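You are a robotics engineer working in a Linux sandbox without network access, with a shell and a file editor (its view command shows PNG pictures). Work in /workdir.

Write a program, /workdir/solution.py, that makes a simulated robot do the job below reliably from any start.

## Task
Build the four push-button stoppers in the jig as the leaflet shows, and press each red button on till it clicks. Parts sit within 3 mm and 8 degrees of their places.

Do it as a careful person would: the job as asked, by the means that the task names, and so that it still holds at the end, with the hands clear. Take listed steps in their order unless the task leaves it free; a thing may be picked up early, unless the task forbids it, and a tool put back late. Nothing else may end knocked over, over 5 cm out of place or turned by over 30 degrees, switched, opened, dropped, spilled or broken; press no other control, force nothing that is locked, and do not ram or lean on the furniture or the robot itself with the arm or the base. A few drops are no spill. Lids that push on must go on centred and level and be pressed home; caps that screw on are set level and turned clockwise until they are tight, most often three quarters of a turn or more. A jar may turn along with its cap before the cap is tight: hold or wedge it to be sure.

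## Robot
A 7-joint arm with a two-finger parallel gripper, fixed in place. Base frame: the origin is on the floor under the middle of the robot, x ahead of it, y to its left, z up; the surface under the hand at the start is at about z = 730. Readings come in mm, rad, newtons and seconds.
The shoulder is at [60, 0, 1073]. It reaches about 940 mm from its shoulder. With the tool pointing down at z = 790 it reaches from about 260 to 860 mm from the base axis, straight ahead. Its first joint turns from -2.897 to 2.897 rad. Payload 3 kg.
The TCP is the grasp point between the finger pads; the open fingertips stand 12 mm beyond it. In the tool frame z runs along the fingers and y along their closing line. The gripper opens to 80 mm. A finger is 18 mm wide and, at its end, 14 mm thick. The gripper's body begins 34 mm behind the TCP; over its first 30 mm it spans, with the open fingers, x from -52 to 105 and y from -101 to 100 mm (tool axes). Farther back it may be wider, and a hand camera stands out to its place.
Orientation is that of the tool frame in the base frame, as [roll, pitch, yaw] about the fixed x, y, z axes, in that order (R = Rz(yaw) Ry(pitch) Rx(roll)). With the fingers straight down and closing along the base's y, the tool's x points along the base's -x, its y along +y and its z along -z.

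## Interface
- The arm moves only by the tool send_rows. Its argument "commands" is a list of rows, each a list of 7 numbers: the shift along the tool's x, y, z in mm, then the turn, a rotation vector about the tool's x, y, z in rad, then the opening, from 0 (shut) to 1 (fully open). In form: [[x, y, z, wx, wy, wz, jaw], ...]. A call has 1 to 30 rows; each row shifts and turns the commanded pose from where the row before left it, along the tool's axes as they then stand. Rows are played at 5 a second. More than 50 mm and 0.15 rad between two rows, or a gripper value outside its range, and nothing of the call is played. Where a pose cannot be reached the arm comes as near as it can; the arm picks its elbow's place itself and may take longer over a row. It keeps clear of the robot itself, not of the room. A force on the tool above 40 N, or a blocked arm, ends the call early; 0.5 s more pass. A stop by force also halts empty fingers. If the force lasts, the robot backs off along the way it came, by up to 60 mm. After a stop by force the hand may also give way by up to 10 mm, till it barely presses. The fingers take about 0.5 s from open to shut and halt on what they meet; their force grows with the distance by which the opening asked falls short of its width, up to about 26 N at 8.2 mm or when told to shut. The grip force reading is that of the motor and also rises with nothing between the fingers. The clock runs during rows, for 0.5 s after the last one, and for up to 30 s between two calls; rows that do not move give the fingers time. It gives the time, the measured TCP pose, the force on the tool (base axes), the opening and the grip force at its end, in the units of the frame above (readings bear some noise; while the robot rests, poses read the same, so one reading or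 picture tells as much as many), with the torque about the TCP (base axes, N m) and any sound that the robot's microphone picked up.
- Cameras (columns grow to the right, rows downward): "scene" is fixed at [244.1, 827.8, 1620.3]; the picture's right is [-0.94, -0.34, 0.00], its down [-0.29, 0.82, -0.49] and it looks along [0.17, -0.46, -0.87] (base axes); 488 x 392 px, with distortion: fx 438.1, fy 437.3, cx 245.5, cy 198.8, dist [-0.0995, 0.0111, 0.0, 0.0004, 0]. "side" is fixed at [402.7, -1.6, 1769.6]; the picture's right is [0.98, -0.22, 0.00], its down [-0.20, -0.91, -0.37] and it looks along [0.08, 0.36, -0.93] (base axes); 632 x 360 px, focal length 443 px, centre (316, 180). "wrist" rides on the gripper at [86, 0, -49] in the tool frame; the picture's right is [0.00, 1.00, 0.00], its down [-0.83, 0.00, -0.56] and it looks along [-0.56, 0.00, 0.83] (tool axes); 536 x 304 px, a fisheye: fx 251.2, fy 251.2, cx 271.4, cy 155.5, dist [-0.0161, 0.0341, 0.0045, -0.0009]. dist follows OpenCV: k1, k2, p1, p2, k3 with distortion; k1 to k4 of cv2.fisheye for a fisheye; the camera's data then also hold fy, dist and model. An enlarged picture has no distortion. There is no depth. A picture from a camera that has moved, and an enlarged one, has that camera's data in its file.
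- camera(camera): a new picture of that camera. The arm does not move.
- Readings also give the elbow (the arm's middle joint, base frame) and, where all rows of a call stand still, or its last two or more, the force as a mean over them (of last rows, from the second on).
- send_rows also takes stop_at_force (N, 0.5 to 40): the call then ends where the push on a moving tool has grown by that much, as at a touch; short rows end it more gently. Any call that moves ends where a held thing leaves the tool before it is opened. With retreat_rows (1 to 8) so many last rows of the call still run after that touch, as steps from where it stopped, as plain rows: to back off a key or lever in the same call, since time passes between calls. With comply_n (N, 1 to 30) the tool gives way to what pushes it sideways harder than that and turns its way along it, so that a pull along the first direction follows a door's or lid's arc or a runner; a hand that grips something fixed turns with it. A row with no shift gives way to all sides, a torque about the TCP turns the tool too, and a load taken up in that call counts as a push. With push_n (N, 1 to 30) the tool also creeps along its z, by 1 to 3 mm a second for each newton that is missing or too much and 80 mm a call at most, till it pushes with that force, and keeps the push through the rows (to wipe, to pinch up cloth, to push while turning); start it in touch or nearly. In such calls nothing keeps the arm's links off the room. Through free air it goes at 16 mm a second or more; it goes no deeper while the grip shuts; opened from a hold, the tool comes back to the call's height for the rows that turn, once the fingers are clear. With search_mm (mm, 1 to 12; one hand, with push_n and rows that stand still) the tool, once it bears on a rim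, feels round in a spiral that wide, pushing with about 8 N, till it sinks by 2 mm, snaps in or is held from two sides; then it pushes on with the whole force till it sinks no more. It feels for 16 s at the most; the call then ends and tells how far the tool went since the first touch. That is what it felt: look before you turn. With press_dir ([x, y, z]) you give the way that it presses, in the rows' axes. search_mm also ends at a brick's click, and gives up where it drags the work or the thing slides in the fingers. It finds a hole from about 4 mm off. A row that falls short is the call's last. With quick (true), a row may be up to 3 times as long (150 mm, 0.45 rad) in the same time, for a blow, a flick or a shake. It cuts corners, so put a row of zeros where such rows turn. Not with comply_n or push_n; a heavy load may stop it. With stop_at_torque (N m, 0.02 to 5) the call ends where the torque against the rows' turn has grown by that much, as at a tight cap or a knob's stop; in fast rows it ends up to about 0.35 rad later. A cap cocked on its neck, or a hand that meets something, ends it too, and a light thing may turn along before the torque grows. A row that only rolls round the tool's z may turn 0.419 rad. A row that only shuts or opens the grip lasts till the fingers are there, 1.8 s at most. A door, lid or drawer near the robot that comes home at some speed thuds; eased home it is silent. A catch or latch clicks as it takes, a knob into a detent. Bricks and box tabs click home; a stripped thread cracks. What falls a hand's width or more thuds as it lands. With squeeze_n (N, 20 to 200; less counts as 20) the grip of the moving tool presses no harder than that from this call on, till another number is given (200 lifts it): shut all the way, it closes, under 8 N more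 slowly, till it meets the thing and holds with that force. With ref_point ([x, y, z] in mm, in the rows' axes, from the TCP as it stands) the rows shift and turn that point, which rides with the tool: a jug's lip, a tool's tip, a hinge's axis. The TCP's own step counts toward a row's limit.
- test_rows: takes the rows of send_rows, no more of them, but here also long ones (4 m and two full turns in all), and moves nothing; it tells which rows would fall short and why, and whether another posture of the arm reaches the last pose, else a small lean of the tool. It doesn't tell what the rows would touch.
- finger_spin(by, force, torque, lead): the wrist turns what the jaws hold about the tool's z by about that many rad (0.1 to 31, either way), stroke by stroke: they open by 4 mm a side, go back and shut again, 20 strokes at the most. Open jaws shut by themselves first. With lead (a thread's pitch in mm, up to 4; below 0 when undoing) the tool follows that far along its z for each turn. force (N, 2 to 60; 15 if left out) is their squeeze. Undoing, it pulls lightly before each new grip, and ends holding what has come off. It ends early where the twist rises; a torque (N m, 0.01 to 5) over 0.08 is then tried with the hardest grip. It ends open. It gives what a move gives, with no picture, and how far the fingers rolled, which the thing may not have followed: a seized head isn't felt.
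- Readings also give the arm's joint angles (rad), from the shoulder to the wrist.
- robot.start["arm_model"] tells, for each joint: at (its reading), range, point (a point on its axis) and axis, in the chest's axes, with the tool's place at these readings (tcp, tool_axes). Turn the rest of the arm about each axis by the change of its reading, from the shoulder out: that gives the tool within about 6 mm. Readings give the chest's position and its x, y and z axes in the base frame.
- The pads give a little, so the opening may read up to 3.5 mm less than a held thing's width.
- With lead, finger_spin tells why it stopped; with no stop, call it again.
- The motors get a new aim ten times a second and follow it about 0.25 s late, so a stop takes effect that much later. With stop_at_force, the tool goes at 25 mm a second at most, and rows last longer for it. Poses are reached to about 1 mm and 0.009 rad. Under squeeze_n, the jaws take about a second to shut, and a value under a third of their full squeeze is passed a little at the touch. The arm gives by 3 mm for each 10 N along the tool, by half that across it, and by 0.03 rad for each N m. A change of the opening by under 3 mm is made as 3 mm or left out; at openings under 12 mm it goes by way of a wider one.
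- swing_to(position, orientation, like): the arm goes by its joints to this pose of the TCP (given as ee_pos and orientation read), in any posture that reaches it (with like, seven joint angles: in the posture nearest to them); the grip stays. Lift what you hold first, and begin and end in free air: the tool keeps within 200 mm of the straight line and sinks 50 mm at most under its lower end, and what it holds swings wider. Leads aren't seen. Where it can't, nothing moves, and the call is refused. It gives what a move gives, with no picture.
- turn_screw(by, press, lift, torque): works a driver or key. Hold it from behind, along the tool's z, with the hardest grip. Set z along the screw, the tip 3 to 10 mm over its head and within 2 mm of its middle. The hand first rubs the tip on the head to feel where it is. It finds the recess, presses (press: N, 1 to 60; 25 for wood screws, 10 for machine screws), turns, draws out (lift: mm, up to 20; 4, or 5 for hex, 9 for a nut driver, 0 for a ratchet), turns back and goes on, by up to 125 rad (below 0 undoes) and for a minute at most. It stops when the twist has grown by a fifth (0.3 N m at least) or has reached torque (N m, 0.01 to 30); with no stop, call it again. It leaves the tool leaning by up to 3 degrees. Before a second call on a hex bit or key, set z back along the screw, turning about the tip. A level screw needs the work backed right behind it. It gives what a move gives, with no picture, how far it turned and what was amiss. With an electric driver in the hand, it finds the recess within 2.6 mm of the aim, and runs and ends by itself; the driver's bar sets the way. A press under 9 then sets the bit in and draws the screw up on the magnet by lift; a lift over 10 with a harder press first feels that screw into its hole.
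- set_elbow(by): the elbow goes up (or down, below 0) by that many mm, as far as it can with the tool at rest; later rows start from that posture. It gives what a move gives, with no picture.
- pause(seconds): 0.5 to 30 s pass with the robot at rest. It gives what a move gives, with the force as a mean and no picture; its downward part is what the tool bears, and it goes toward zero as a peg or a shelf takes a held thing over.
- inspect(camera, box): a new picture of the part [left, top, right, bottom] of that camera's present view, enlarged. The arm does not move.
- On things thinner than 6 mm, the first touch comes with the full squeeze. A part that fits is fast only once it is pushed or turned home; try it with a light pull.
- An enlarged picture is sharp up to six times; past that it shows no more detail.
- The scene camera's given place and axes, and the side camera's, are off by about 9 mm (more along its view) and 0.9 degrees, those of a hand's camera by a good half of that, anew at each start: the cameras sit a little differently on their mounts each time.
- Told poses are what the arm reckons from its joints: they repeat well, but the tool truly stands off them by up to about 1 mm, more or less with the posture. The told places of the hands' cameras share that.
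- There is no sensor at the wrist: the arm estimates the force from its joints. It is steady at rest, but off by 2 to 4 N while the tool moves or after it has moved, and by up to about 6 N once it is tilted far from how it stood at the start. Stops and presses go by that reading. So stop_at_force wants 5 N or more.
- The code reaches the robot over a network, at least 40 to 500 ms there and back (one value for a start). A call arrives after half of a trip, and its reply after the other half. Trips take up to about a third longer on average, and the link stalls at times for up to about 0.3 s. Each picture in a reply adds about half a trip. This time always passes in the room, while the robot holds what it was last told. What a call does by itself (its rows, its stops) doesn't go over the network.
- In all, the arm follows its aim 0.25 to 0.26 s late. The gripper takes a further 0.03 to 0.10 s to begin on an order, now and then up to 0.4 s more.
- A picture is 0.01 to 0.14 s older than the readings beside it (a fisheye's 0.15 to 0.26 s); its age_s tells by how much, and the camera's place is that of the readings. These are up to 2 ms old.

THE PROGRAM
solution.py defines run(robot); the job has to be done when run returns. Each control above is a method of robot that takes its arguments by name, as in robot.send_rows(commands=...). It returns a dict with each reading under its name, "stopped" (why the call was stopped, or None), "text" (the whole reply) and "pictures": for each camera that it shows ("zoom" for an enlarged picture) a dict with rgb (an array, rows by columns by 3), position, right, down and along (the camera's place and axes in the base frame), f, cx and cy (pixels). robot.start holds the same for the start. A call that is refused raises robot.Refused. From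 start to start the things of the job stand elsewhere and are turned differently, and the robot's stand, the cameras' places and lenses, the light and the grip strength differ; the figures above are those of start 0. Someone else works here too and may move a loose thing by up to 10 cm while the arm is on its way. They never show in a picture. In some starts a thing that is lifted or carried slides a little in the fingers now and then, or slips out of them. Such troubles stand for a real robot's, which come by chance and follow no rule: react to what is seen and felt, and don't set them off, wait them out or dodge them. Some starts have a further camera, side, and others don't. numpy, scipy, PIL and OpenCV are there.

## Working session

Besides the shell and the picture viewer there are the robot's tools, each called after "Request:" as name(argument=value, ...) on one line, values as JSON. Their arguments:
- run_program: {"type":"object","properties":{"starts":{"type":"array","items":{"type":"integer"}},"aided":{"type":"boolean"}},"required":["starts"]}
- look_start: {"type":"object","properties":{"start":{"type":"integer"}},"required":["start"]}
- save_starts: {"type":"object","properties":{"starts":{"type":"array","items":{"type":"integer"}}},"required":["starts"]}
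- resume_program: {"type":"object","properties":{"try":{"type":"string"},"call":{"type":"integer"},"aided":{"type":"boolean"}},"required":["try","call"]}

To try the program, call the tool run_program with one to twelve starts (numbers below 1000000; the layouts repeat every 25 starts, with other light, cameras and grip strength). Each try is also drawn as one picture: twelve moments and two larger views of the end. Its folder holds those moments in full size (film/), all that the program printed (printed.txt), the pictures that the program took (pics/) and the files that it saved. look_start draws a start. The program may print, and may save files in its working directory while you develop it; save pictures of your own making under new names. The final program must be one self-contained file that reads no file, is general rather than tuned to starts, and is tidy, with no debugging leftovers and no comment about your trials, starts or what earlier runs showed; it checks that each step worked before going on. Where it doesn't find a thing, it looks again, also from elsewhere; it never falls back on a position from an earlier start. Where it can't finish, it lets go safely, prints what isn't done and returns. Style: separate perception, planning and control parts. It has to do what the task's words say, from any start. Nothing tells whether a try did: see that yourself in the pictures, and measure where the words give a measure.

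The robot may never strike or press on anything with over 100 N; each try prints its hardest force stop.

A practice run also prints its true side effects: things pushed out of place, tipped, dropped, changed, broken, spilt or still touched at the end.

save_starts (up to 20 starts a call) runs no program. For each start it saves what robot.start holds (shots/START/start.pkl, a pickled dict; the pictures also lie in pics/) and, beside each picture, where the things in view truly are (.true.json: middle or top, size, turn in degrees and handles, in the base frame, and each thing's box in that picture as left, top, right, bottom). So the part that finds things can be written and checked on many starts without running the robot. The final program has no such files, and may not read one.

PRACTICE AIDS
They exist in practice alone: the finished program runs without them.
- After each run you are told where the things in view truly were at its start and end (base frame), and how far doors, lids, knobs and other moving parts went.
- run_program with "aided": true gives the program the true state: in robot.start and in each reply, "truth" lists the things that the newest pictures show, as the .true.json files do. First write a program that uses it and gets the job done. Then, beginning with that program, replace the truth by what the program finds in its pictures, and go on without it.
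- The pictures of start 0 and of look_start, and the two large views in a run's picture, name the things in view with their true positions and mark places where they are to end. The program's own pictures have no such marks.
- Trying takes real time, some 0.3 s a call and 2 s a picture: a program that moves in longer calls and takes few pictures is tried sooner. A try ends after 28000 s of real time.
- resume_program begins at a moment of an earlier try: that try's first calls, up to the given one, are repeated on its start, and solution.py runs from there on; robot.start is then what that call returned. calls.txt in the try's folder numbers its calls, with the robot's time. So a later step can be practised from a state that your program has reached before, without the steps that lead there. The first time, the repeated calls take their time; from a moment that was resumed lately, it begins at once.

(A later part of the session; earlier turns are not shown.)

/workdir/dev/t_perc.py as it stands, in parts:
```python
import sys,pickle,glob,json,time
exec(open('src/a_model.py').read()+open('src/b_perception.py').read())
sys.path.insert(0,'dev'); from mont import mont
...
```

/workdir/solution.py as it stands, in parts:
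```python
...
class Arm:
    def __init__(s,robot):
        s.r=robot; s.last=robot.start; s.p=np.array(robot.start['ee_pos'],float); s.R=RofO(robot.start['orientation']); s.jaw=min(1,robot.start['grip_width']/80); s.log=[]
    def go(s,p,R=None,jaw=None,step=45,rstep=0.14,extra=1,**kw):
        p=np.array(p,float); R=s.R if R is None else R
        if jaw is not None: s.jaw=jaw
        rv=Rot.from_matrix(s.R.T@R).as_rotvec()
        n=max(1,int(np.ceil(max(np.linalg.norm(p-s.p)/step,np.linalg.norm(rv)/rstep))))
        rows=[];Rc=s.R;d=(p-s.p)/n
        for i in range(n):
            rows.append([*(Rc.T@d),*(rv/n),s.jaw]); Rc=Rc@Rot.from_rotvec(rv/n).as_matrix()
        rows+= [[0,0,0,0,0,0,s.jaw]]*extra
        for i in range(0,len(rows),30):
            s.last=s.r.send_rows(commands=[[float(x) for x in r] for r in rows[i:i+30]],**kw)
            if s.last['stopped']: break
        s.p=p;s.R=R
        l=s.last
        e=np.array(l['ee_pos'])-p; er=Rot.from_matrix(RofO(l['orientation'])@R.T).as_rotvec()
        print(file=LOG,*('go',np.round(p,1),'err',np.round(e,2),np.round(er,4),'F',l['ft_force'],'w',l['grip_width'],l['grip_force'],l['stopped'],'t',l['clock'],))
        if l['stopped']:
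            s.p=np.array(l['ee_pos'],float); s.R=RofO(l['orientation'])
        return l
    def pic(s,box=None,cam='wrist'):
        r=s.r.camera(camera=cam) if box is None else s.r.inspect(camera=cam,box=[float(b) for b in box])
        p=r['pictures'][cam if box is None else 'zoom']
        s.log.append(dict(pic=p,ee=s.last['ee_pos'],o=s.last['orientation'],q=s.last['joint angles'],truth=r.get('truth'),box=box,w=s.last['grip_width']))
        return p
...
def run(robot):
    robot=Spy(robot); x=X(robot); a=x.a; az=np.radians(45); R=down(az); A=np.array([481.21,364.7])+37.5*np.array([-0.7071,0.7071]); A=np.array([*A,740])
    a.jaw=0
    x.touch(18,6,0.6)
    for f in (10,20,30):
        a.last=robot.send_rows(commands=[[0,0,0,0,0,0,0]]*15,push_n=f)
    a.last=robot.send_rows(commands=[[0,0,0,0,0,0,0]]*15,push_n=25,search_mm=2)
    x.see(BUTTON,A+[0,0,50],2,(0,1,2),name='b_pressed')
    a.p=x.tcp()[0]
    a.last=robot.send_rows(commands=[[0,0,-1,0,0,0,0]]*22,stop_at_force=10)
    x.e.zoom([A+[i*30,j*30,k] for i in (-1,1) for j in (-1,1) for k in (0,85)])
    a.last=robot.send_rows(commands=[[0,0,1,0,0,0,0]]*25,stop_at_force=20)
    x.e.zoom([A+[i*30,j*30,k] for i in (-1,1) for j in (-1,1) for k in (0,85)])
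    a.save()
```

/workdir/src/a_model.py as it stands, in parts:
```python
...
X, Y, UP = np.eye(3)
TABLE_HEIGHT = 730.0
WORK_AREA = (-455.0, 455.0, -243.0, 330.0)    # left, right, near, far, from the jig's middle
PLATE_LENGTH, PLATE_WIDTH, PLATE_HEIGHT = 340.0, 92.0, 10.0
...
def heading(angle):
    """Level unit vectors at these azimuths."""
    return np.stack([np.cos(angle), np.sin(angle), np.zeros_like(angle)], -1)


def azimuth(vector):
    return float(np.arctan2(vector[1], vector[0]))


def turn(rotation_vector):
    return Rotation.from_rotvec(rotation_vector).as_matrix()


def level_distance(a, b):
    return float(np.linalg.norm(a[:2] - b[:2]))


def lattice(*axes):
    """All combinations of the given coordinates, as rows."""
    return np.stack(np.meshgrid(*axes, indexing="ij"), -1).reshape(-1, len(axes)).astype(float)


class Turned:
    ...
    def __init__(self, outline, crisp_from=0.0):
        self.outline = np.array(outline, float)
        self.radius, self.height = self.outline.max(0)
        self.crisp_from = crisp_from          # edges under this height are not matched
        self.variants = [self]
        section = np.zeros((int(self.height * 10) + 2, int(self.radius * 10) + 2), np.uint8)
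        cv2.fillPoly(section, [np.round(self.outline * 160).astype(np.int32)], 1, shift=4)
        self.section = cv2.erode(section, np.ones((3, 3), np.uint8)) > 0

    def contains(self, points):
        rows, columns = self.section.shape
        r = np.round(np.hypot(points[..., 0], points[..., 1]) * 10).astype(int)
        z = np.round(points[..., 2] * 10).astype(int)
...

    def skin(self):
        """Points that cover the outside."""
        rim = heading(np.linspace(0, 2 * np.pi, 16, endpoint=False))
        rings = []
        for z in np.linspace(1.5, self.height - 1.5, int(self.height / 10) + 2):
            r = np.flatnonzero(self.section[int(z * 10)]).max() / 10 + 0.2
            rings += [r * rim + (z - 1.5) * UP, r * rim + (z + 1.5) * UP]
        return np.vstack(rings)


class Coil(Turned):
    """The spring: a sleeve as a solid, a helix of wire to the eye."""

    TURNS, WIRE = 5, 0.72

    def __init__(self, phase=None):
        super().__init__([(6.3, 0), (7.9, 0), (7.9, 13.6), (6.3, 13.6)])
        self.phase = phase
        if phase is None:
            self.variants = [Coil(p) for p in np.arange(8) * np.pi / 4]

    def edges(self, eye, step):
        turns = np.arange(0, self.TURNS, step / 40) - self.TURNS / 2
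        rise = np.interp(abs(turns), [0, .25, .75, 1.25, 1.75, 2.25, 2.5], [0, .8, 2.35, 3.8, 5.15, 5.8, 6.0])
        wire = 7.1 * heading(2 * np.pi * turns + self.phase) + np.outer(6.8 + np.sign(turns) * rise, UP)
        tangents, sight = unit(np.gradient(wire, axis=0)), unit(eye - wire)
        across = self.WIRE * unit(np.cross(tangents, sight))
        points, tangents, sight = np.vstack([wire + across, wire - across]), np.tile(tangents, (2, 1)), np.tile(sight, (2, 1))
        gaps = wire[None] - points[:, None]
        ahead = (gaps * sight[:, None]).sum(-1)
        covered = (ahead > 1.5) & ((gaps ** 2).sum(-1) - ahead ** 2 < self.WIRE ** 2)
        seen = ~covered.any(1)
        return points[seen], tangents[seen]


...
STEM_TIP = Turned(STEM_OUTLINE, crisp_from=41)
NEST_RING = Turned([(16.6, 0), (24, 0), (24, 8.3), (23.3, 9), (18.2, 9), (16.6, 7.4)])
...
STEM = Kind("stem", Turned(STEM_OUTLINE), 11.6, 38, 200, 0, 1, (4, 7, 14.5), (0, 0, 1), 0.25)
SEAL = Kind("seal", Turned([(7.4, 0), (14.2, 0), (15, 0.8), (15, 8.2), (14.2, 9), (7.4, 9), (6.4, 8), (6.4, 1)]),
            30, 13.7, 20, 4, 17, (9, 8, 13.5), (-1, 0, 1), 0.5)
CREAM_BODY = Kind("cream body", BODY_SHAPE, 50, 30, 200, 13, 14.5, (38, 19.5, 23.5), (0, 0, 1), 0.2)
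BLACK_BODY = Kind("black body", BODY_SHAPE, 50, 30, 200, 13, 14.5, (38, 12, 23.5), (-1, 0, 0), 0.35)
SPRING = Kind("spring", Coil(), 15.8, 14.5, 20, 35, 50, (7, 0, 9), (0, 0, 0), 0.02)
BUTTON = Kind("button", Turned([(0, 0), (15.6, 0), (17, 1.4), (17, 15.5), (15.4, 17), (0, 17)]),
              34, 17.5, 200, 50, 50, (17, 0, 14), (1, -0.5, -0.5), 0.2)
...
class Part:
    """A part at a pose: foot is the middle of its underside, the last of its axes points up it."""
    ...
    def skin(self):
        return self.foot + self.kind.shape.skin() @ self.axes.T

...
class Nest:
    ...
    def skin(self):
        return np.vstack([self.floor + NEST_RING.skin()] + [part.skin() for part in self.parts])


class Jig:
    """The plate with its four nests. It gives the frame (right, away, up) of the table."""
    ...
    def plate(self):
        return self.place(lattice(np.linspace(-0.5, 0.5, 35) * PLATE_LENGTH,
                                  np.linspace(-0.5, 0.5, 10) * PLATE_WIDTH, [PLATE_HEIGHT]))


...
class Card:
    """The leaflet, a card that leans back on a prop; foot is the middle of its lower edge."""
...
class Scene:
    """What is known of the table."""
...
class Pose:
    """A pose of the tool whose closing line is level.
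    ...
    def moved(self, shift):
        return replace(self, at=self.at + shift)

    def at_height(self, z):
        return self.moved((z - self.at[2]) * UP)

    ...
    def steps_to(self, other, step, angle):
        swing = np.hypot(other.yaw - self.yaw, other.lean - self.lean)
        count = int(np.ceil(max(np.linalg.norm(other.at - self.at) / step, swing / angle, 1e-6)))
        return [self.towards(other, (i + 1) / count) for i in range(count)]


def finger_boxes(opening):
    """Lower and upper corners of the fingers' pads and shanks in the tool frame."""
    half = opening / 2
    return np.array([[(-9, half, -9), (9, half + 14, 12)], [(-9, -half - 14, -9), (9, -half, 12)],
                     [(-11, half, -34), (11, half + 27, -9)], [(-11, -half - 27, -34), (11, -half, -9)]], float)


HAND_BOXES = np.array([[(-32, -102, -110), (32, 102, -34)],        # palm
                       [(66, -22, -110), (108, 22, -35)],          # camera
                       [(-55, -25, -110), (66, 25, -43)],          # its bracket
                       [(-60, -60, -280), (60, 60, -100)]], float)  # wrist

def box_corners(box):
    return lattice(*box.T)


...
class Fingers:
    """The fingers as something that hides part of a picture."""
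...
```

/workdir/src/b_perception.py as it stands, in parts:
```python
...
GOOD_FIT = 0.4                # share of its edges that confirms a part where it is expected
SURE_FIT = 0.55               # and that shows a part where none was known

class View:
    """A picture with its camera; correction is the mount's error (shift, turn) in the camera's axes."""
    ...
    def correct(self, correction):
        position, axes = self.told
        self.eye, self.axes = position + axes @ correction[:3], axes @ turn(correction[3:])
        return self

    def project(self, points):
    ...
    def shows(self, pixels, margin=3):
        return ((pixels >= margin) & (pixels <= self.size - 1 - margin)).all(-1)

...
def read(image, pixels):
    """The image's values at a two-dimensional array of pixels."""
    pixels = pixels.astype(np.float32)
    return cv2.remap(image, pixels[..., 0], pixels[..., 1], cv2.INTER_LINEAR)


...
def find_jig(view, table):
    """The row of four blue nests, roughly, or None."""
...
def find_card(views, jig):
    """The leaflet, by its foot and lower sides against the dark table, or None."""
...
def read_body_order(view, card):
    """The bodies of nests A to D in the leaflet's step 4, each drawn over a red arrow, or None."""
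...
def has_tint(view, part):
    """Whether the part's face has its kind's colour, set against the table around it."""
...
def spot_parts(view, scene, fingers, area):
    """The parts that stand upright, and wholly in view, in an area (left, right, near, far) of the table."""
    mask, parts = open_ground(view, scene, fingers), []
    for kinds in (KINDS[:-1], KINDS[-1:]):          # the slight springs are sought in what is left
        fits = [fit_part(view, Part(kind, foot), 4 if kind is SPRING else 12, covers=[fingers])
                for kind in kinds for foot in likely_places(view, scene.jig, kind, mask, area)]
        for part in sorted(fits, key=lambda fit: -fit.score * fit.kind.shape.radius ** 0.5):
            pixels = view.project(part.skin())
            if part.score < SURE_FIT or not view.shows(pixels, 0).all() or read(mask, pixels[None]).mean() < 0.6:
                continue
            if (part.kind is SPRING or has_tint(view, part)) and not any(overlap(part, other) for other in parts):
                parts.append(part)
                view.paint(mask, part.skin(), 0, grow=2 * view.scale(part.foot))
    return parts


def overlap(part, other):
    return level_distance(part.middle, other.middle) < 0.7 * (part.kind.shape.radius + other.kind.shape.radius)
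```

View /tmp/a.png

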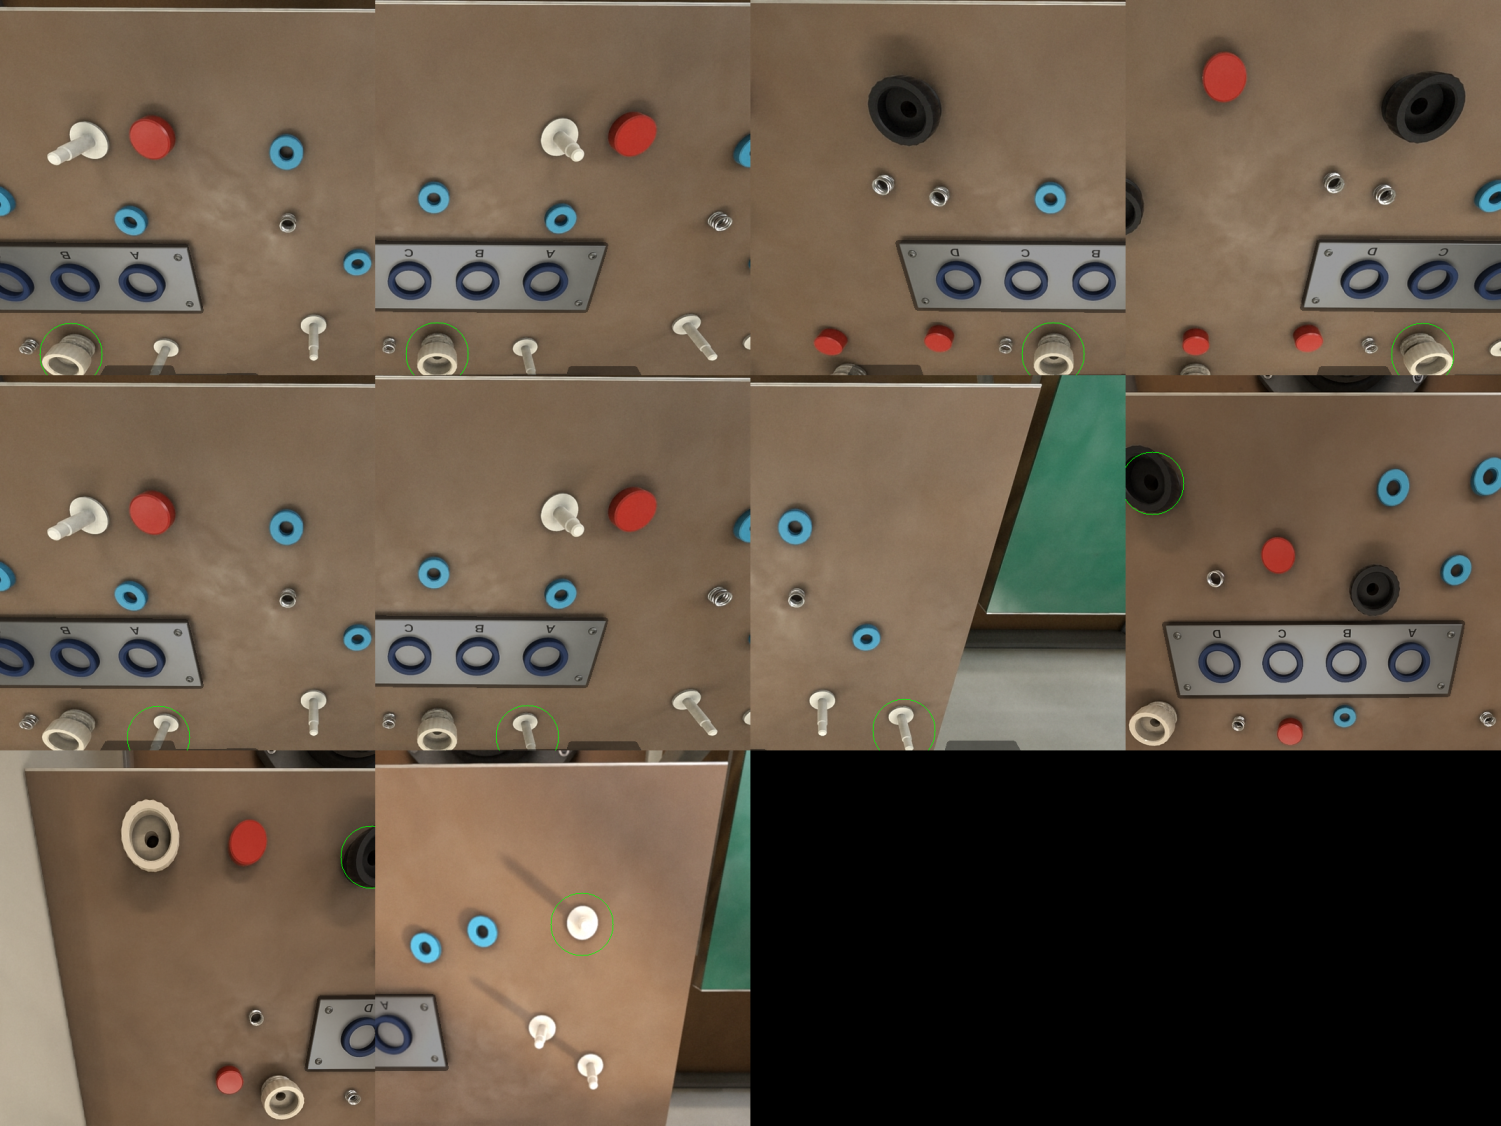

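```bash
cd /workdir && python3 - <<'E'
s=open('src/b_perception.py').read()
s=s.replace("if part.score < SURE_FIT or not view.shows(pixels, 0).all() or read(mask, pixels[None]).mean() < 0.6:","if part.score < SURE_FIT or read(mask, pixels[None]).mean() < 0.7:")
s=s.replace("The parts that stand upright, and wholly in view, in an area","The parts that stand upright in an area")
s=s.replace("SURE_FIT = 0.55 ","SURE_FIT = 0.5  ")
open('src/b_perception.py','w').write(s)
s=open('src/a_model.py').read()
i=s.index('    def skin(self):\n        """Points that cover'); j=s.index('class Coil')
s=s[:i].rstrip()+'\n\n\n'+s[j:]
s=s.replace('''        self.section = cv2.erode(section, np.ones((3, 3), np.uint8)) > 0
''','''        self.section = cv2.erode(section, np.ones((3, 3), np.uint8)) > 0
        rim = heading(np.linspace(0, 2 * np.pi, 16, endpoint=False))
        self.skin = np.vstack([rim * np.flatnonzero(section[round(z * 10)]).max() / 10 + z * UP
                               for z in np.linspace(0, self.height, int(self.height / 4) + 2)])
''')
s=s.replace("self.kind.shape.skin()","self.kind.shape.skin").replace("NEST_RING.skin()","NEST_RING.skin")
open('src/a_model.py','w').write(s)
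E
cat > src/c_planning.py <<'E'
# ======================================================================================
# Planning
# ======================================================================================

SHOULDER = np.array([60.0, 0.0, 1073.0])
ARM_REACH = 714.0                         # from the shoulder to the wrist
WRIST_BACK, WRIST_ASIDE = 207.0, 88.0     # the wrist from the TCP, along and across the tool
YAW_RANGE = (-1.7, 3.35)                  # of the tool, from the arm's own direction
HOVER = 80.0                              # height of the TCP over the table that clears all loose parts
CARRY = 68.0                              # the same for the underside of a carried part


@dataclass
class Grasp:
    part: Part
    pose: Pose
    opening: float
    room: float = 0.0


@dataclass
class Hold:
    """A part in the fingers, with its pose in the tool frame."""
    kind: Kind
    foot: np.ndarray
    axes: np.ndarray

    @classmethod
    def of(cls, part, pose):
        return cls(part.kind, (part.foot - pose.at) @ pose.axes, pose.axes.T @ part.axes)

    def part(self, pose):
        return Part(self.kind, pose.at + pose.axes @ self.foot, pose.axes @ self.axes)

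    def box(self):
        skin = self.foot + self.kind.shape.skin @ self.axes.T
        return np.array([skin.min(0), skin.max(0)])


def bearing(point):
    return azimuth(point - SHOULDER)


def reachable(pose):
    along = pose.axes[:, 2]
    to_shoulder = SHOULDER - (pose.at - WRIST_BACK * along)
    axial = to_shoulder @ along
    stretch = np.hypot(axial, np.linalg.norm(to_shoulder - axial * along) - WRIST_ASIDE)
    return (stretch <= ARM_REACH and level_distance(pose.at, SHOULDER) > 215
            and YAW_RANGE[0] <= pose.yaw - bearing(pose.at) <= YAW_RANGE[1])


def obstacles(scene, without=None):
    """Points on everything that the hand could meet."""
    things = scene.jig.nests + [scene.card] + [part for part in scene.loose if part is not without]
    return np.vstack([scene.jig.plate()] + [thing.skin() for thing in things])


def room(poses, points, opening, hold=None):
    """The least distance of the hand, and of what it holds, from the points."""
    boxes = np.vstack([HAND_BOXES, finger_boxes(opening)] + ([hold.box()[None]] if hold else []))
    lower, upper = boxes[:, 0].min(0) - 30, boxes[:, 1].max(0) + 30
    least = 30.0
    for pose in poses:
        local = (points - pose.at) @ pose.axes
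        local = local[((local > lower) & (local < upper)).all(1), None]
        gaps = np.maximum(np.maximum(boxes[:, 0] - local, local - boxes[:, 1]), 0)
        least = min(least, np.sqrt((gaps ** 2).sum(-1).min(initial=900.0)))
    return least


def lowest(pose, boxes):
    return pose.at[2] + min((box_corners(box) @ pose.axes[2]).min() for box in boxes)


def descent(pose, table):
    """The poses on the way straight down to a pose."""
    return [pose] + pose.steps_to(pose.at_height(table + HOVER), 12, 1)


def grasp_options(part, table, lean):
    """Ways to take an upright part with the tool leaning so far."""
    for yaw in bearing(part.foot) + np.arange(YAW_RANGE[0] + 0.03, YAW_RANGE[1], np.radians(10)):
        pose = Pose(part.foot + part.kind.grip * UP, yaw, lean)
        pose = pose.moved(UP * max(0, table + 1.5 - lowest(pose, finger_boxes(0))))
        if not reachable(pose) and lean < -0.7:
            pose = pose.moved(3 * UP - 5 * heading(bearing(part.foot)))
        if reachable(pose) and lowest(pose, HAND_BOXES) > table + 6:
            yield from (Grasp(part, pose, part.kind.width + spare) for spare in (18, 9))


def plan_grasp(scene, part):
    """The best grasp: with room round it, the tool upright if it can be, and little turning."""
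    points, table = obstacles(scene, without=part), scene.jig.table
    points = points[np.linalg.norm(points - part.foot, axis=1) < 330]
    best, best_merit = None, -np.inf
    for lean in np.radians([0, -15, -25, -35, -45]):
        for grasp in grasp_options(part, table, lean):
            handicap = abs(grasp.pose.yaw - scene.jig.facing) + 3 * (lean < 0) - lean + (grasp.opening < part.kind.width + 12)
            if 2 * 7 - handicap > best_merit:
                grasp.room = room(descent(grasp.pose, table), points, grasp.opening)
                merit = 2 * min(grasp.room, 7) - handicap
                if grasp.room > 1 and merit > best_merit:
                    best, best_merit = grasp, merit
        if best and best.room > 4:
            break
    return best


def choose_grasp(scene, kind, near):
    """The grasp of the handiest known part of a kind, or None."""
    fallback = None
    for part in sorted((part for part in scene.loose if part.kind is kind), key=lambda part: level_distance(part.foot, near)):
        grasp = plan_grasp(scene, part)
        if grasp and grasp.pose.lean == 0 and grasp.room > 4:
            return grasp
        if grasp and (fallback is None or grasp.room > fallback.room):
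            fallback = grasp
    return fallback


def plan_route(scene, start, goal, opening, hold):
    """Poses to pass on a short way to the goal that is in reach and clear, or None."""
    points, jig = obstacles(scene), scene.jig
    front = jig.local(scene.card.foot)[1] - 150

    def before_card(pose):
        return pose.moved(-jig.axes[:, 1] * max(0, jig.local(pose.at)[1] - front))

    def drawn_in(pose):
        return pose.moved(-heading(bearing(pose.at)) * max(0, level_distance(pose.at, SHOULDER) - 660))

    routes = []
    for lift in (0, 15, 40, 90):
        z = max(start.at[2], goal.at[2]) + lift
        first, last = start.at_height(z), goal.at_height(z)
        routes.append([first, last, goal])
        for aside in (drawn_in, before_card, lambda pose: drawn_in(before_card(pose))):
            routes += [[first, aside(first), last, goal], [first, aside(last), last, goal],
                       [first, aside(first), aside(last), last, goal]]
    routes.sort(key=lambda route: sum(np.linalg.norm(b.at - a.at) for a, b in zip([start] + route, route)))
    margin = min(8.0, room([start, goal], points, opening, hold) - 0.5)
    for route in [[goal]] + routes:
        poses = [pose for a, b in zip([start] + route, route) for pose in a.steps_to(b, 12, 0.1)]
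        if all(reachable(pose) for pose in poses if np.linalg.norm(pose.at - start.at) > 15) \
                and room(poses, points, opening, hold) >= margin:
            return route
    return None


def plan_put_down(scene, hold, pose):
    """The nearest pose that stands a held part on bare table, where it is easy to take again."""
    jig, points = scene.jig, obstacles(scene)
    left, right, near, _ = WORK_AREA
    spots = jig.place(lattice(np.arange(left + 60, right - 59, 20), np.arange(near + 45, 100, 20), [0]))
    spots = [spot for spot in spots if 330 < level_distance(spot, SHOULDER) < 730]
    footprints = np.vstack([points[points[:, 2] < jig.table + 70], jig.plate()])[:, :2]
    for gap in (45, 25, 12):
        for spot in sorted(spots, key=lambda spot: level_distance(spot, pose.at)):
            if np.linalg.norm(footprints - spot[:2], axis=1).min() < hold.kind.shape.radius + gap:
                continue
            goal = Pose(spot, pose.yaw + (bearing(spot) - bearing(pose.at)) * (pose.lean != 0), pose.lean)
            goal = goal.moved(spot - hold.part(goal).foot)
            if reachable(goal) and room(descent(goal, jig.table), points, hold.kind.width + 14, hold) > 6:
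                again = plan_grasp(scene, Part(hold.kind, spot))
                if again and again.pose.lean == 0 and again.room > 4:
                    return goal
    return None


E
cat > src/d_control.py <<'E'
# ======================================================================================
# Control
# ======================================================================================

FULL_OPENING = 80.0


class Trouble(Exception):
    """A step did not work; the message says how."""


class Dropped(Trouble):
    """The held part has left the fingers."""


class Arm:
    """Moves of the tool between poses, and of the fingers."""

    def __init__(self, robot):
        self.robot, self.reply = robot, robot.start
        self.opening = min(self.reply["grip_width"], FULL_OPENING)
        self.hold = None
        self.sounds = []

    @property
    def axes(self):
        return Rotation.from_euler("xyz", self.reply["orientation"]).as_matrix()

    @property
    def pose(self):
        at, axes = np.array(self.reply["ee_pos"], float), self.axes
        yaw = azimuth(axes[:, 1]) - np.pi / 2
        yaw += 2 * np.pi * round((bearing(at) - self.reply["joint angles"][6] - yaw) / (2 * np.pi))
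        return Pose(at, yaw, float(np.arctan2(axes[:, 2] @ heading(yaw), -axes[2, 2])))

    @property
    def width(self):
        return self.reply["grip_width"]

    @property
    def fingers(self):
        return Fingers(self.pose, self.width)

    def send(self, rows, **options):
        """Plays rows of shift and turn; tells whether they ran to their end."""
        jaw = min(self.opening / FULL_OPENING, 1.0)
        self.reply = self.robot.send_rows(commands=[[*map(float, row), jaw] for row in rows], **options)
        self.sounds += [line for line in self.reply["text"].splitlines() if line.startswith("heard")]
        if self.hold and self.width < self.hold.kind.width / 2:
            kind, self.hold = self.hold.kind, None
            raise Dropped(f"the {kind.name} left the fingers")
        return not self.reply["stopped"]

    def rest(self, rows, **options):
        return self.send(np.zeros((rows, 6)), **options)

    def move(self, route, step=None, **options):
        """Goes straight from pose to pose; tells whether nothing stopped it."""
        step = step or (22 if self.hold else 42)
        poses = [pose for a, b in zip([self.pose] + route, route) for pose in a.steps_to(b, step, 0.13)]
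        for first in range(0, len(poses), 29):
            at, axes, rows = self.pose.at, self.axes, []
            for pose in poses[first:first + 29]:
                swing = Rotation.from_matrix(axes.T @ pose.axes).as_rotvec()
                swing *= np.linalg.norm(swing) > 0.007
                rows.append([*((pose.at - at) @ axes), *swing])
                at, axes = pose.at, axes @ turn(swing)
            if not self.send(rows + [np.zeros(6)], **options):
                return False
        return True

    def settle(self, pose, tolerance=0.35):
        """Goes to a pose close by and takes out the error that a move leaves."""
        for _ in range(4):
            if abs(self.pose.at - pose.at).max() < tolerance:
                return
            self.move([pose])

    def lower(self, pose, step, force):
        """Goes to a pose gently; tells whether it got there without meeting anything."""
        self.move([pose], step, stop_at_force=force)
        return np.linalg.norm(self.pose.at - pose.at) < 2.0

    def open(self, opening):
        self.opening, self.hold = opening, None
        self.rest(3)

    def close(self, squeeze):
        self.opening = 0.0
        self.rest(6, squeeze_n=squeeze)


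class HandCamera:
    def __init__(self, arm):
        self.arm, self.correction = arm, np.zeros(6)
        self.lens = View(arm.robot.camera(camera="wrist")["pictures"]["wrist"])
        self.mount = (self.lens.eye - arm.pose.at) @ arm.axes, arm.axes.T @ self.lens.axes

    def aim(self, target, distance, yaw, lean):
        """The pose that has the target in the middle of the picture."""
        pose = Pose(target, yaw, lean)
        return pose.moved(-pose.axes @ (self.mount[0] + distance * self.mount[1][:, 2]))

    def shoot(self, points, margin=4):
        """An enlarged picture that takes in the points."""
        self.lens.told = self.arm.pose.at + self.arm.axes @ self.mount[0], self.arm.axes @ self.mount[1]
        pixels = self.lens.correct(self.correction).project(points)
        lower = np.clip(pixels.min(0) - margin, 0, self.lens.size - 24)
        upper = np.clip(pixels.max(0) + margin, lower + 24, self.lens.size)
        reply = self.arm.robot.inspect(camera="wrist", box=[float(edge) for edge in (*lower, *upper)])
        return View(reply["pictures"]["zoom"], self.correction)


class Builder:
    """The job, step by step."""

    def __init__(self, robot):
        self.robot, self.arm = robot, Arm(robot)
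        self.camera = HandCamera(self.arm)
        self.scene, self.bodies = None, None

    # ---------------------------------------------------------------- getting to know the table

    def locate_jig(self):
        """Finds the jig roughly and brings the hand high over it."""
        arm, high = self.arm, TABLE_HEIGHT + 325
        guesses = [find_jig(View(picture), TABLE_HEIGHT) for picture in self.robot.start["pictures"].values()]
        lookouts = [(jig.origin, jig.facing) for jig in guesses if jig]
        lookouts += [(SHOULDER + 520 * heading(angle), angle) for angle in bearing(arm.pose.at) + np.array([0, -0.7, 0.7, -1.4])]
        arm.opening = FULL_OPENING
        for target, facing in lookouts:
            arm.move([arm.pose.at_height(high), Pose(target - 90 * heading(facing), facing).at_height(high)])
            jig = find_jig(View(self.robot.camera(camera="wrist")["pictures"]["wrist"]), TABLE_HEIGHT)
            if jig:
                return jig
        raise Trouble("the jig was not found")

    def calibrate_camera(self, jig):
        """Looks at the empty nests from several sides; gives the exact jig."""
        target = jig.place([0, 0, PLATE_HEIGHT])
        outline = jig.place(lattice([-150, 150], [-36, 36], [PLATE_HEIGHT]))
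        sides = [(0, -30, 280), (70, 0, 300), (0, 0, 260), (-70, 0, 300), (0, 20, 280), (0, 0, 190)]
        for attempt in range(3):
            views = []
            for yaw, lean, distance in sides:
                self.arm.move([self.camera.aim(target, distance + 15 * attempt, jig.facing + np.radians(yaw), np.radians(lean))])
                self.arm.rest(1)
                views.append(self.camera.shoot(outline))
            correction, found, misfit = calibrate(views, jig)
            if misfit < 0.8:
                self.camera.correction = correction
                return found
        raise Trouble("the nests could not be measured")

    def read_leaflet(self, jig):
        """Finds the leaflet and reads which body goes in which nest."""
        card = None
        for right, distance in ((0, 450), (-70, 420), (70, 420), (0, 500)):
            self.arm.move([self.camera.aim(jig.place([right, 220, 115]), distance, jig.facing, np.radians(28))])
            card = find_card([self.camera.shoot(jig.place(lattice([-340, 340], [130, 300], [0, 200])))], jig) or card
            if card:
                panel = card.place(*lattice([95, 210], [160, 240]).T)
                bodies = read_body_order(self.camera.shoot(panel), card)
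                if bodies:
                    return card, bodies
        raise Trouble("the leaflet could not be read")

    def note(self, parts):
        """Puts freshly seen parts in the map."""
        for part in parts:
            rivals = [other for other in self.scene.loose if overlap(part, other)]
            if all(part.score > other.score for other in rivals):
                self.scene.loose = [other for other in self.scene.loose if other not in rivals] + [part]

    def look_over(self, area):
        """A picture of an area (left, right, near, far) of the table, and the parts in it."""
        corners = lattice(np.linspace(area[0], area[1], 3), area[2:], [0, 35])
        view = self.camera.shoot(self.scene.jig.place(corners))
        area = np.clip(area, np.repeat(WORK_AREA[::2], 2), np.repeat(WORK_AREA[1::2], 2))
        return view, spot_parts(view, self.scene, self.arm.fingers, area)

    def survey(self, shift=0.0):
        """Maps the loose parts afresh."""
        jig, seen = self.scene.jig, []
        self.arm.opening = FULL_OPENING
        rights = np.array([-330, -110, 110, 330]) + shift
        for right in rights[::-1] if jig.local(self.arm.pose.at)[0] > 0 else rights:
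            pose = Pose(jig.place([right, -50, 305]), jig.facing, np.radians(-10))
            while not reachable(pose) and level_distance(pose.at, SHOULDER) > 500:
                pose = pose.moved(-20 * heading(bearing(pose.at)))
            self.travel(pose)
            for near, far in ((WORK_AREA[2] - 10, 40), (-10, WORK_AREA[3] - 30)):
                seen += self.look_over((right - 180, right + 180, near, far))[1]
        self.scene.loose = []
        self.note(seen)

    def look_round(self, point):
        """Looks from higher up at the table round a point."""
        jig = self.scene.jig
        right, away, _ = jig.local(point)
        pose = Pose(jig.place([right, min(away, 0), 230]), jig.facing, np.radians(-10))
        while not reachable(pose) and level_distance(pose.at, SHOULDER) > 500:
            pose = pose.moved(-20 * heading(bearing(pose.at)))
        self.arm.opening = FULL_OPENING
        self.travel(pose)
        self.note(self.look_over((right - 135, right + 135, away - 135, away + 135))[1])

    # ---------------------------------------------------------------- handling parts

    def travel(self, goal):
        arm = self.arm
        route = plan_route(self.scene, arm.pose, goal, max(arm.opening, arm.width), arm.hold)
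        if route is None:
            raise Trouble("there is no clear way")
        if not arm.move(route):
            raise Trouble(f"the move was stopped: {arm.reply['stopped']}")

    def rise(self, height):
        self.arm.move([self.arm.pose.at_height(max(self.arm.pose.at[2], self.scene.jig.table + height))])

    def sight(self, grasp):
        """Looks at a part and its neighbours from over it; gives the part as it stands now, or None."""
        right, away, _ = self.scene.jig.local(grasp.part.foot)
        view, parts = self.look_over((right - 62, right + 62, away - 62, away + 62))
        part = fit_part(view, grasp.part, 6, covers=[self.arm.fingers])
        rivals = [other for other in parts if overlap(other, part) and other.kind is not part.kind]
        self.scene.loose = [other for other in self.scene.loose if other is not grasp.part and not any(overlap(other, new) for new in parts)]
        if part.score < GOOD_FIT or rivals or not (part.kind is SPRING or has_tint(view, part)):
            self.scene.loose += parts
            return None
        self.scene.loose += [part] + [other for other in parts if not overlap(other, part)]
        return part

    def take(self, grasp):
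        """Takes a part off the table; tells whether it is in the fingers."""
        arm, scene, table = self.arm, self.scene, self.scene.jig.table
        arm.opening = grasp.opening
        self.travel(grasp.pose.at_height(table + HOVER))
        part = self.sight(grasp)
        if part is None:
            self.look_round(grasp.part.foot)
            return False
        pose = grasp.pose.moved(part.foot - grasp.part.foot)
        if room(descent(pose, table), obstacles(scene, without=part), grasp.opening) < min(grasp.room, 4) - 0.9:
            return False
        arm.move([pose.at_height(table + HOVER)])
        if not arm.lower(pose.moved(2 * UP), 5, 9):
            self.rise(HOVER)
            return False
        arm.settle(pose, 0.5)
        hold = Hold.of(part, arm.pose)
        arm.close(part.kind.squeeze)
        if not -4.5 < arm.width - part.kind.width < 1.5:
            arm.open(grasp.opening)
            self.rise(HOVER)
            return False
        scene.loose.remove(part)
        arm.hold = hold
        self.rise(CARRY + pose.at[2] - table)
        return True

    def put_down(self):
        """Stands the held part on bare table."""
        arm, hold = self.arm, self.arm.hold
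        goal = plan_put_down(self.scene, hold, arm.pose)
        if goal is None:
            raise Trouble(f"there is no room to put the {hold.kind.name} down")
        self.travel(goal.moved(CARRY * UP))
        arm.move([goal.moved(20 * UP)])
        arm.lower(goal, 2, 6)
        arm.open(hold.kind.width + 14)
        self.scene.loose.append(Part(hold.kind, hold.part(goal).foot))
        self.rise(HOVER)

    def fetch(self, kind, nest):
        """Gets a part of this kind into the upright hand."""
        surveys = 0
        for _ in range(10):
            grasp = choose_grasp(self.scene, kind, nest.floor)
            if grasp is None and surveys == 2:
                break
            if grasp is None:
                self.survey(shift=(45, -45)[surveys])
                surveys += 1
            elif self.take(grasp):
                if grasp.pose.lean == 0:
                    return
                self.put_down()
        raise Trouble(f"no {kind.name} could be picked up")

    def check_hold(self):
        """Measures the part in the fingers; tells whether it still sits as it was taken."""
        arm = self.arm
        expected = arm.hold.part(arm.pose)
        view = self.camera.shoot(expected.skin(), 14)
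        part = fit_part(view, expected, 3, covers=[arm.fingers])
        if part.score < GOOD_FIT or level_distance(part.foot, expected.foot) > 2:
            return False
        arm.hold = Hold.of(part, arm.pose)
        return True

    def over_nest(self, nest, height):
        """The pose that centres the held part over a nest, its foot so high over the plate."""
        pose = Pose(nest.axis, self.scene.jig.facing)
        return pose.moved(nest.axis + height * UP - self.arm.hold.part(pose).foot)

    def insert(self, nest):
        """Lowers the held part into its place; tells whether it went in and was let go."""
        arm, kind = self.arm, self.arm.hold.kind
        entry = NEST_RING.height if kind is STEM else STEM.shape.height
        self.travel(self.over_nest(nest, STEM.shape.height + 8))
        if kind is STEM:
            arm.move([self.over_nest(nest, entry + 8)])
        for _ in range(3):
            if not self.check_hold():
                break
            arm.settle(self.over_nest(nest, entry + 3))
            if self.press_on(nest) if kind is BUTTON else arm.lower(self.over_nest(nest, kind.let_go), 2.5, 7):
                arm.open(kind.width + 12)
                self.rise(102)
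                return True
            arm.move([self.over_nest(nest, entry + 8)])
        arm.move([self.over_nest(nest, STEM.shape.height + 8)])
        self.put_down()
        return False

    def press_on(self, nest):
        """Sets the held button on its stem and presses; tells whether it clicked."""
        arm = self.arm
        arm.sounds.clear()
        arm.lower(self.over_nest(nest, BUTTON.seat + 0.5), 1.5, 6)
        for options in ({"push_n": 11}, {"push_n": 16}, {"push_n": 16, "search_mm": 2}):
            if not any("snap" in sound or "click" in sound for sound in arm.sounds):
                arm.rest(10, **options)
        return any("snap" in sound or "click" in sound for sound in arm.sounds)

    def confirm(self, nest, kind):
        """Looks whether a part of this kind sits home in the nest, and notes where the stem's tip is."""
        arm = self.arm
        arm.open(70)
        expected = Part(kind, nest.axis + kind.seat * UP)
        stem = Part(STEM, nest.axis)
        view = self.camera.shoot(np.vstack([expected.skin(), stem.skin()]), 10)
        part = fit_part(view, expected, 3, covers=[arm.fingers, nest])
        if part.score < GOOD_FIT or level_distance(part.foot, nest.floor) > 2.5:
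            return False
        nest.parts.append(part)
        if kind is not BUTTON:
            tip = fit_part(view, stem, 2, covers=[arm.fingers] + nest.parts[1:], shape=STEM_TIP)
            nest.axis = tip.foot if tip.score > GOOD_FIT and level_distance(tip.foot, part.foot) < 1.5 else part.foot - kind.seat * UP
        return True

    def add(self, nest, kind):
        """Adds one part to a nest; tells whether that worked."""
        for _ in range(5):
            try:
                self.fetch(kind, nest)
                if self.insert(nest):
                    return self.confirm(nest, kind)
            except Dropped:
                place = self.arm.pose.at
                self.rise(HOVER + 25)
                self.look_round(place)
        return False

    # ---------------------------------------------------------------- the job

    def prepare(self):
        jig = self.calibrate_camera(self.locate_jig())
        card, self.bodies = self.read_leaflet(jig)
        self.scene = Scene(jig, card)
        self.survey()

    def build(self):
        """Does the leaflet's steps in their order; gives what is left undone."""
        nests, undone = self.scene.jig.nests, []
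        for done, step in enumerate([[STEM] * 4, [SEAL] * 4, self.bodies, [SPRING] * 4, [BUTTON] * 4]):
            for nest, kind in zip(nests, step):
                if len(nest.parts) == done and not self.add(nest, kind):
                    undone.append(f"nest {nest.name}, from the {kind.name} on")
        return undone

    def withdraw(self):
        """Lets go of anything held and takes the hand clear."""
        if self.arm.hold:
            self.put_down()
        self.arm.move([self.arm.pose.moved(90 * UP)])


def run(robot):
    builder = Builder(robot)
    try:
        builder.prepare()
        undone = builder.build()
    except (Trouble, robot.Refused) as trouble:
        undone = [str(trouble)]
    builder.withdraw()
    print("Not done: " + "; ".join(undone) if undone else "All four stoppers are built and their buttons clicked.")
E
cat > src/z_dev.py <<'E'


# ------------------------------------------------------------------ dev wrapper
import re as _re, time as _time, traceback as _tb, pickle as _pk, os as _os
_LOG = open('log.txt', 'w'); _N = [0]; _DEPTH = [0]; _CUR = [None]; _KEEP = []
def _log(*a): print(' ' * _DEPTH[0], *a, file=_LOG, flush=True)
def _f(x):
    if isinstance(x, Part): return f"<{x.kind.name} {x.foot.round(1).tolist()} ax{x.axes[:, 2].round(2).tolist() if x.axes[2, 2] < 0.9995 else ''} s{x.score:.2f}>"
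    if isinstance(x, Pose): return f"<P {x.at.round(1).tolist()} y{np.degrees(x.yaw):.0f} l{np.degrees(x.lean):.0f}>"
    if isinstance(x, Grasp): return f"<G {_f(x.part)} {_f(x.pose)} o{x.opening:.0f} r{x.room:.1f}>"
    if isinstance(x, (Kind, Nest)): return x.name
    if isinstance(x, (list, tuple)): return '[' + ', '.join(_f(i) for i in x) + ']'
    if isinstance(x, np.ndarray): return str(x.round(2).tolist()) if x.size < 10 else 'arr'
    if isinstance(x, (float, np.floating)): return f'{x:.2f}'
    if isinstance(x, (int, str, bool, np.bool_, type(None))): return str(x)
    return type(x).__name__
class _Spy:
    def __init__(s, r): s.r = r; s.start = r.start; s.Refused = r.Refused
    def __getattr__(s, n):
        f = getattr(s.r, n)
        def g(**k):
            l = f(**k); _N[0] += 1
            if n == 'send_rows':
                lines = [t[:150] for t in l['text'].split('\n') if not _re.match(r'(clock|ee_pos|orientation|ft_force|mean force|torque|grip_|joint|elbow|chest|stops so)', t)]
                _log(f"#{_N[0]} t{l['clock']} n{len(k['commands'])}", {a: b for a, b in k.items() if a != 'commands'} or '', l['ee_pos'], 'F', l['ft_force'], 'w', l['grip_width'], l['grip_force'], *lines)
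            else: _log(f'#{_N[0]}', n)
            return l
        return g
def _trace(cls, name):
    f = getattr(cls, name)
    def g(self, *a, **k):
        _log('>', name, _f(a)); _DEPTH[0] += 1
        try: r = f(self, *a, **k)
        except Exception as e:
            _DEPTH[0] -= 1; _log('!', name, repr(e)); raise
        _DEPTH[0] -= 1
        if r is not None: _log('<', name, _f(r))
        return r
    setattr(cls, name, g)
for _n, _v in list(vars(Builder).items()):
    if callable(_v) and not _n.startswith('_') and _n not in ('over_nest', 'note', 'rise'): _trace(Builder, _n)
_shoot = HandCamera.shoot
def _shoot2(self, *a, **k):
    v = _shoot(self, *a, **k); v.n = _N[0]; b = _CUR[0]; fr = _tb.extract_stack()
    v.why = [x.name for x in fr if x.name in vars(Builder)][-1]
    _os.makedirs('v', exist_ok=True); cv2.imwrite(f'v/{v.n:03d}_{v.why}.png', v.rgb[..., ::-1])
    P = lambda p: (p.kind.name, p.foot, p.axes, p.score)
    _KEEP.append(dict(n=v.n, why=v.why, told=v.told, focal=v.focal, centre=v.centre, corr=self.correction, pose=vars(self.arm.pose), width=self.arm.width,
                      hold=self.arm.hold and (self.arm.hold.kind.name, self.arm.hold.foot, self.arm.hold.axes),
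                      scene=b.scene and dict(jig=(b.scene.jig.origin, b.scene.jig.facing), card=(b.scene.card.foot, b.scene.card.facing), loose=[P(p) for p in b.scene.loose],
                                             nests=[(n.axis, [P(p) for p in n.parts]) for n in b.scene.jig.nests])))
    return v
HandCamera.shoot = _shoot2
_fit = fit_part
def fit_part(view, part, *a, **k):
    r = _fit(view, part, *a, **k)
    if _tb.extract_stack()[-2].name in vars(Builder): _log('fit', _f(r), 'moved', _f(r.foot - part.foot), 'tip' if k.get('shape') else '')
    return r
_cal = calibrate
def calibrate(views, jig):
    r = _cal(views, jig); _log('CAL', _f(r[0][:3]), _f(np.degrees(r[0][3:])), _f(r[1].origin), _f(np.degrees(r[1].facing)), _f(r[2])); return r
_init = Builder.__init__
def _init2(self, robot): _CUR[0] = self; _init(self, robot)
Builder.__init__ = _init2
_run = run
def run(robot):
    t = _time.time()
    try: _run(_Spy(robot))
    except Exception: _log(_tb.format_exc()); print(_tb.format_exc()[-600:])
    _pk.dump(_KEEP, open('views.pkl', 'wb')); _log('real', round(_time.time() - t), 'cpu', round(_time.process_time()))
E
cat > mk.sh <<'E'
#!/bin/sh
cd /workdir
if [ "$1" = final ]; then cat src/a_model.py src/b_perception.py src/c_planning.py src/d_control.py > solution.py
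else cat src/a_model.py src/b_perception.py src/c_planning.py src/d_control.py src/z_dev.py $1 > solution.py; fi
python3 -c "import ast;ast.parse(open('solution.py').read())"; wc -l solution.py
E
chmod +x mk.sh; ./mk.sh
cat > dev/t_plan.py <<'E'
import sys,pickle,glob,json,time
exec(''.join(open(f'src/{n}.py').read() for n in ('a_model','b_perception','c_planning')))
NAMES={'valve stem':STEM,'valve seal':SEAL,'cream stopper body':CREAM_BODY,'black stopper body':BLACK_BODY,'button spring':SPRING,'push button':BUTTON}
cache=pickle.load(open('/tmp/cache.pkl','rb'))
for f in sorted(cache):
    s=f.split('start')[1].split('/')[0]; d,o,fa,cf,cfa=cache[f]; jig=Jig(o,fa); scene=Scene(jig,Card(cf,cfa)); T={}
    for tf in glob.glob(f'shots/{s}/pics/*.true.json'):
        for th in json.load(open(tf))['things']:
            if th['name'] in NAMES: T[tuple(th['centre'])]=NAMES[th['name']]
    scene.loose=[Part(k,np.array([c[0],c[1],jig.table])) for c,k in T.items()]
    cur=Pose(jig.place([0,0,102]),fa); out=[]; t=time.time()
    for step in ([STEM]*4,[SEAL]*4,[CREAM_BODY,BLACK_BODY,BLACK_BODY,CREAM_BODY],[SPRING]*4):
        for nest,k in zip(jig.nests,step):
            while True:
                g=choose_grasp(scene,k,nest.floor)
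                if g is None: out.append(f'NONE {k.name} {[level_distance(p.foot,SHOULDER) for p in scene.loose if p.kind is k]}'); break
                h=g.pose.at_height(jig.table+HOVER); r=plan_route(scene,cur,h,g.opening,None); scene.loose.remove(g.part); hold=Hold.of(g.part,g.pose); cur=g.pose.moved(CARRY*UP)
                if g.pose.lean==0:
                    goal=Pose(nest.axis+UP*(64+k.grip),fa)
                else:
                    goal=plan_put_down(scene,hold,cur); put=hold.part(goal); goal=goal.moved(CARRY*UP)
                r2=plan_route(scene,cur,goal,k.width,hold); cur=goal
                out.append(f'{k.name[:3]} y{np.degrees(g.pose.yaw-fa):.0f}'+(f' L{np.degrees(g.pose.lean):.0f}@{level_distance(g.part.foot,SHOULDER):.0f}' if g.pose.lean else '')+(f' r{g.room:.0f}' if g.room<7 else '')+f' {r and len(r)}/{r2 and len(r2)}')
                if g.pose.lean==0: nest.parts.append(Part(k,nest.floor+k.seat*UP)); cur=Pose(nest.axis+92*UP,fa); break
                scene.loose.append(Part(k,put.foot))
    print(s,round(time.time()-t,1),'; '.join(out))
E
python3 dev/t_plan.py
```

```text
1293 solution.py
0 1.5 ste y1 1/1; ste y-4 1/1; ste y2 1/3; ste y-1 1/3; sea y-18 1/3; sea y3 1/1; sea y1 1/3; sea y160 L-45@765 r7 3/1; sea y3 1/3; cre y-4 1/3; bla y20 1/3; bla y5 1/3; cre y-1 1/1; spr y-1 1/3; spr y-3 1/1; spr y-5 1/3; spr y4 1/1
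3 1.2 ste y3 1/1; ste y-5 1/1; ste y1 1/3; ste y-1 1/3; sea y0 1/3; sea y-5 1/3; sea y1 1/1; sea y-3 1/3; cre y-6 1/3; bla y-1 1/3; bla y1 1/3; cre y148 L-45@890 1/1; cre y0 1/3; spr y-0 1/1; spr y149 r6 1/1; spr y-4 1/3; spr y1 1/3
1 3.8 ste y-4 1/1; ste y1 1/3; ste y-2 1/1; ste y2 1/1; sea y-5 1/3; sea y3 1/3; sea y-2 1/3; NONE seal [760.0657866263946]; cre y3 1/3; bla y4 1/3; bla y2 1/3; cre y4 1/1; spr y3 1/1; spr y2 1/1; spr y-5 1/1; spr y172 L-15@432 r5 1/1; spr y2 1/1
10 1.0 ste y-3 1/1; ste y-5 1/4; ste y3 1/1; ste y-2 1/3; sea y-8 1/3; sea y1 1/3; sea y2 1/1; sea y-1 1/3; cre y-5 1/3; bla y9 1/3; bla y122 L-35@871 1/1; bla y-2 1/3; cre y-2 1/3; spr y-1 1/1; spr y-3 1/1; spr y1 1/1; spr y3 1/1
2 1.1 ste y-3 1/1; ste y5 1/1; ste y1 1/1; ste y-1 1/3; sea y164 1/3; sea y-2 1/3; sea y-0 1/3; sea y3 1/1; cre y13 1/3; bla y-3 1/3; bla y-2 1/3; cre y-3 1/3; spr y1 1/1; spr y152 1/1; spr y-3 1/3; NONE spring []
4 1.0 ste y-5 1/1; ste y0 1/3; ste y-1 1/3; ste y4 1/3; sea y5 1/3; sea y13 1/3; sea y3 1/3; sea y4 1/1; cre y-0 1/3; bla y1 1/3; bla y141 L-45@885 1/1; bla y-0 1/3; cre y1 1/3; spr y-38 r4 1/3; spr y-2 1/1; spr y1 1/1; spr y4 1/3
6 1.3 ste y-3 1/1; ste y5 1/3; ste y-2 1/3; ste y4 1/3; sea y4 1/3; sea y-3 1/3; sea y2 1/3; sea y3 1/3; cre y-39 1/3; bla y104 L-15@821 1/1; bla y-0 1/3; bla y126 L-15@838 1/1; bla y-3 1/3; cre y3 1/3; spr y-3 1/1; spr y147 1/1; spr y-12 1/1; spr y-1 1/1
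8 2.7 ste y4 1/1; ste y3 1/1; ste y0 1/3; ste y-0 1/3; sea y31 1/3; sea y-0 1/1; sea y4 1/3; sea y-4 1/3; cre y4 1/3; bla y-2 1/3; bla y4 1/3; cre y4 1/3; spr y-4 1/1; spr y2 1/1; spr y5 1/1; spr y147 L-25@652 1/1; spr y-4 1/1
```

```bash
cd /workdir && sed -i 's/np.radians(\[0, -15, -25, -35, -45\])/np.radians([0, -15, 12, -25, 20, -35, -45])/; s/3 \* (lean < 0) - lean + /3 * (lean != 0) + abs(lean) + /' src/c_planning.py && sed -i 's/\[(-60, -60, -280), (60, 60, -100)\]\], float)  # wrist/[(-50, -50, -280), (50, 50, -100)]], float)  # wrist/' src/a_model.py && python3 dev/t_plan.py | tr ';' '\n' | grep -E "L|NONE| r[0-9]|None|^[0-9]" | tr '\n' ';'; ./mk.sh
```

```text
0 1.1 ste y1 1/1; sea y-80 L12@765 r5 4/1;3 1.1 ste y3 1/1; cre y148 L-45@890 1/1; spr y149 r6 1/1;1 3.7 ste y-4 1/1; sea y-83 L20@760 r1 4/1; spr y172 L-15@432 r5 1/1;10 0.8 ste y-3 1/1; bla y122 L-35@871 1/1;2 1.0 ste y-3 1/1; NONE spring [];4 0.9 ste y-5 1/1; bla y141 L-45@885 1/1; spr y-38 r4 1/3;6 1.1 ste y-3 1/1; bla y104 L-15@821 1/1; bla y126 L-15@838 1/1;8 3.2 ste y4 1/1; spr y147 L-25@652 1/1;1293 solution.py
```

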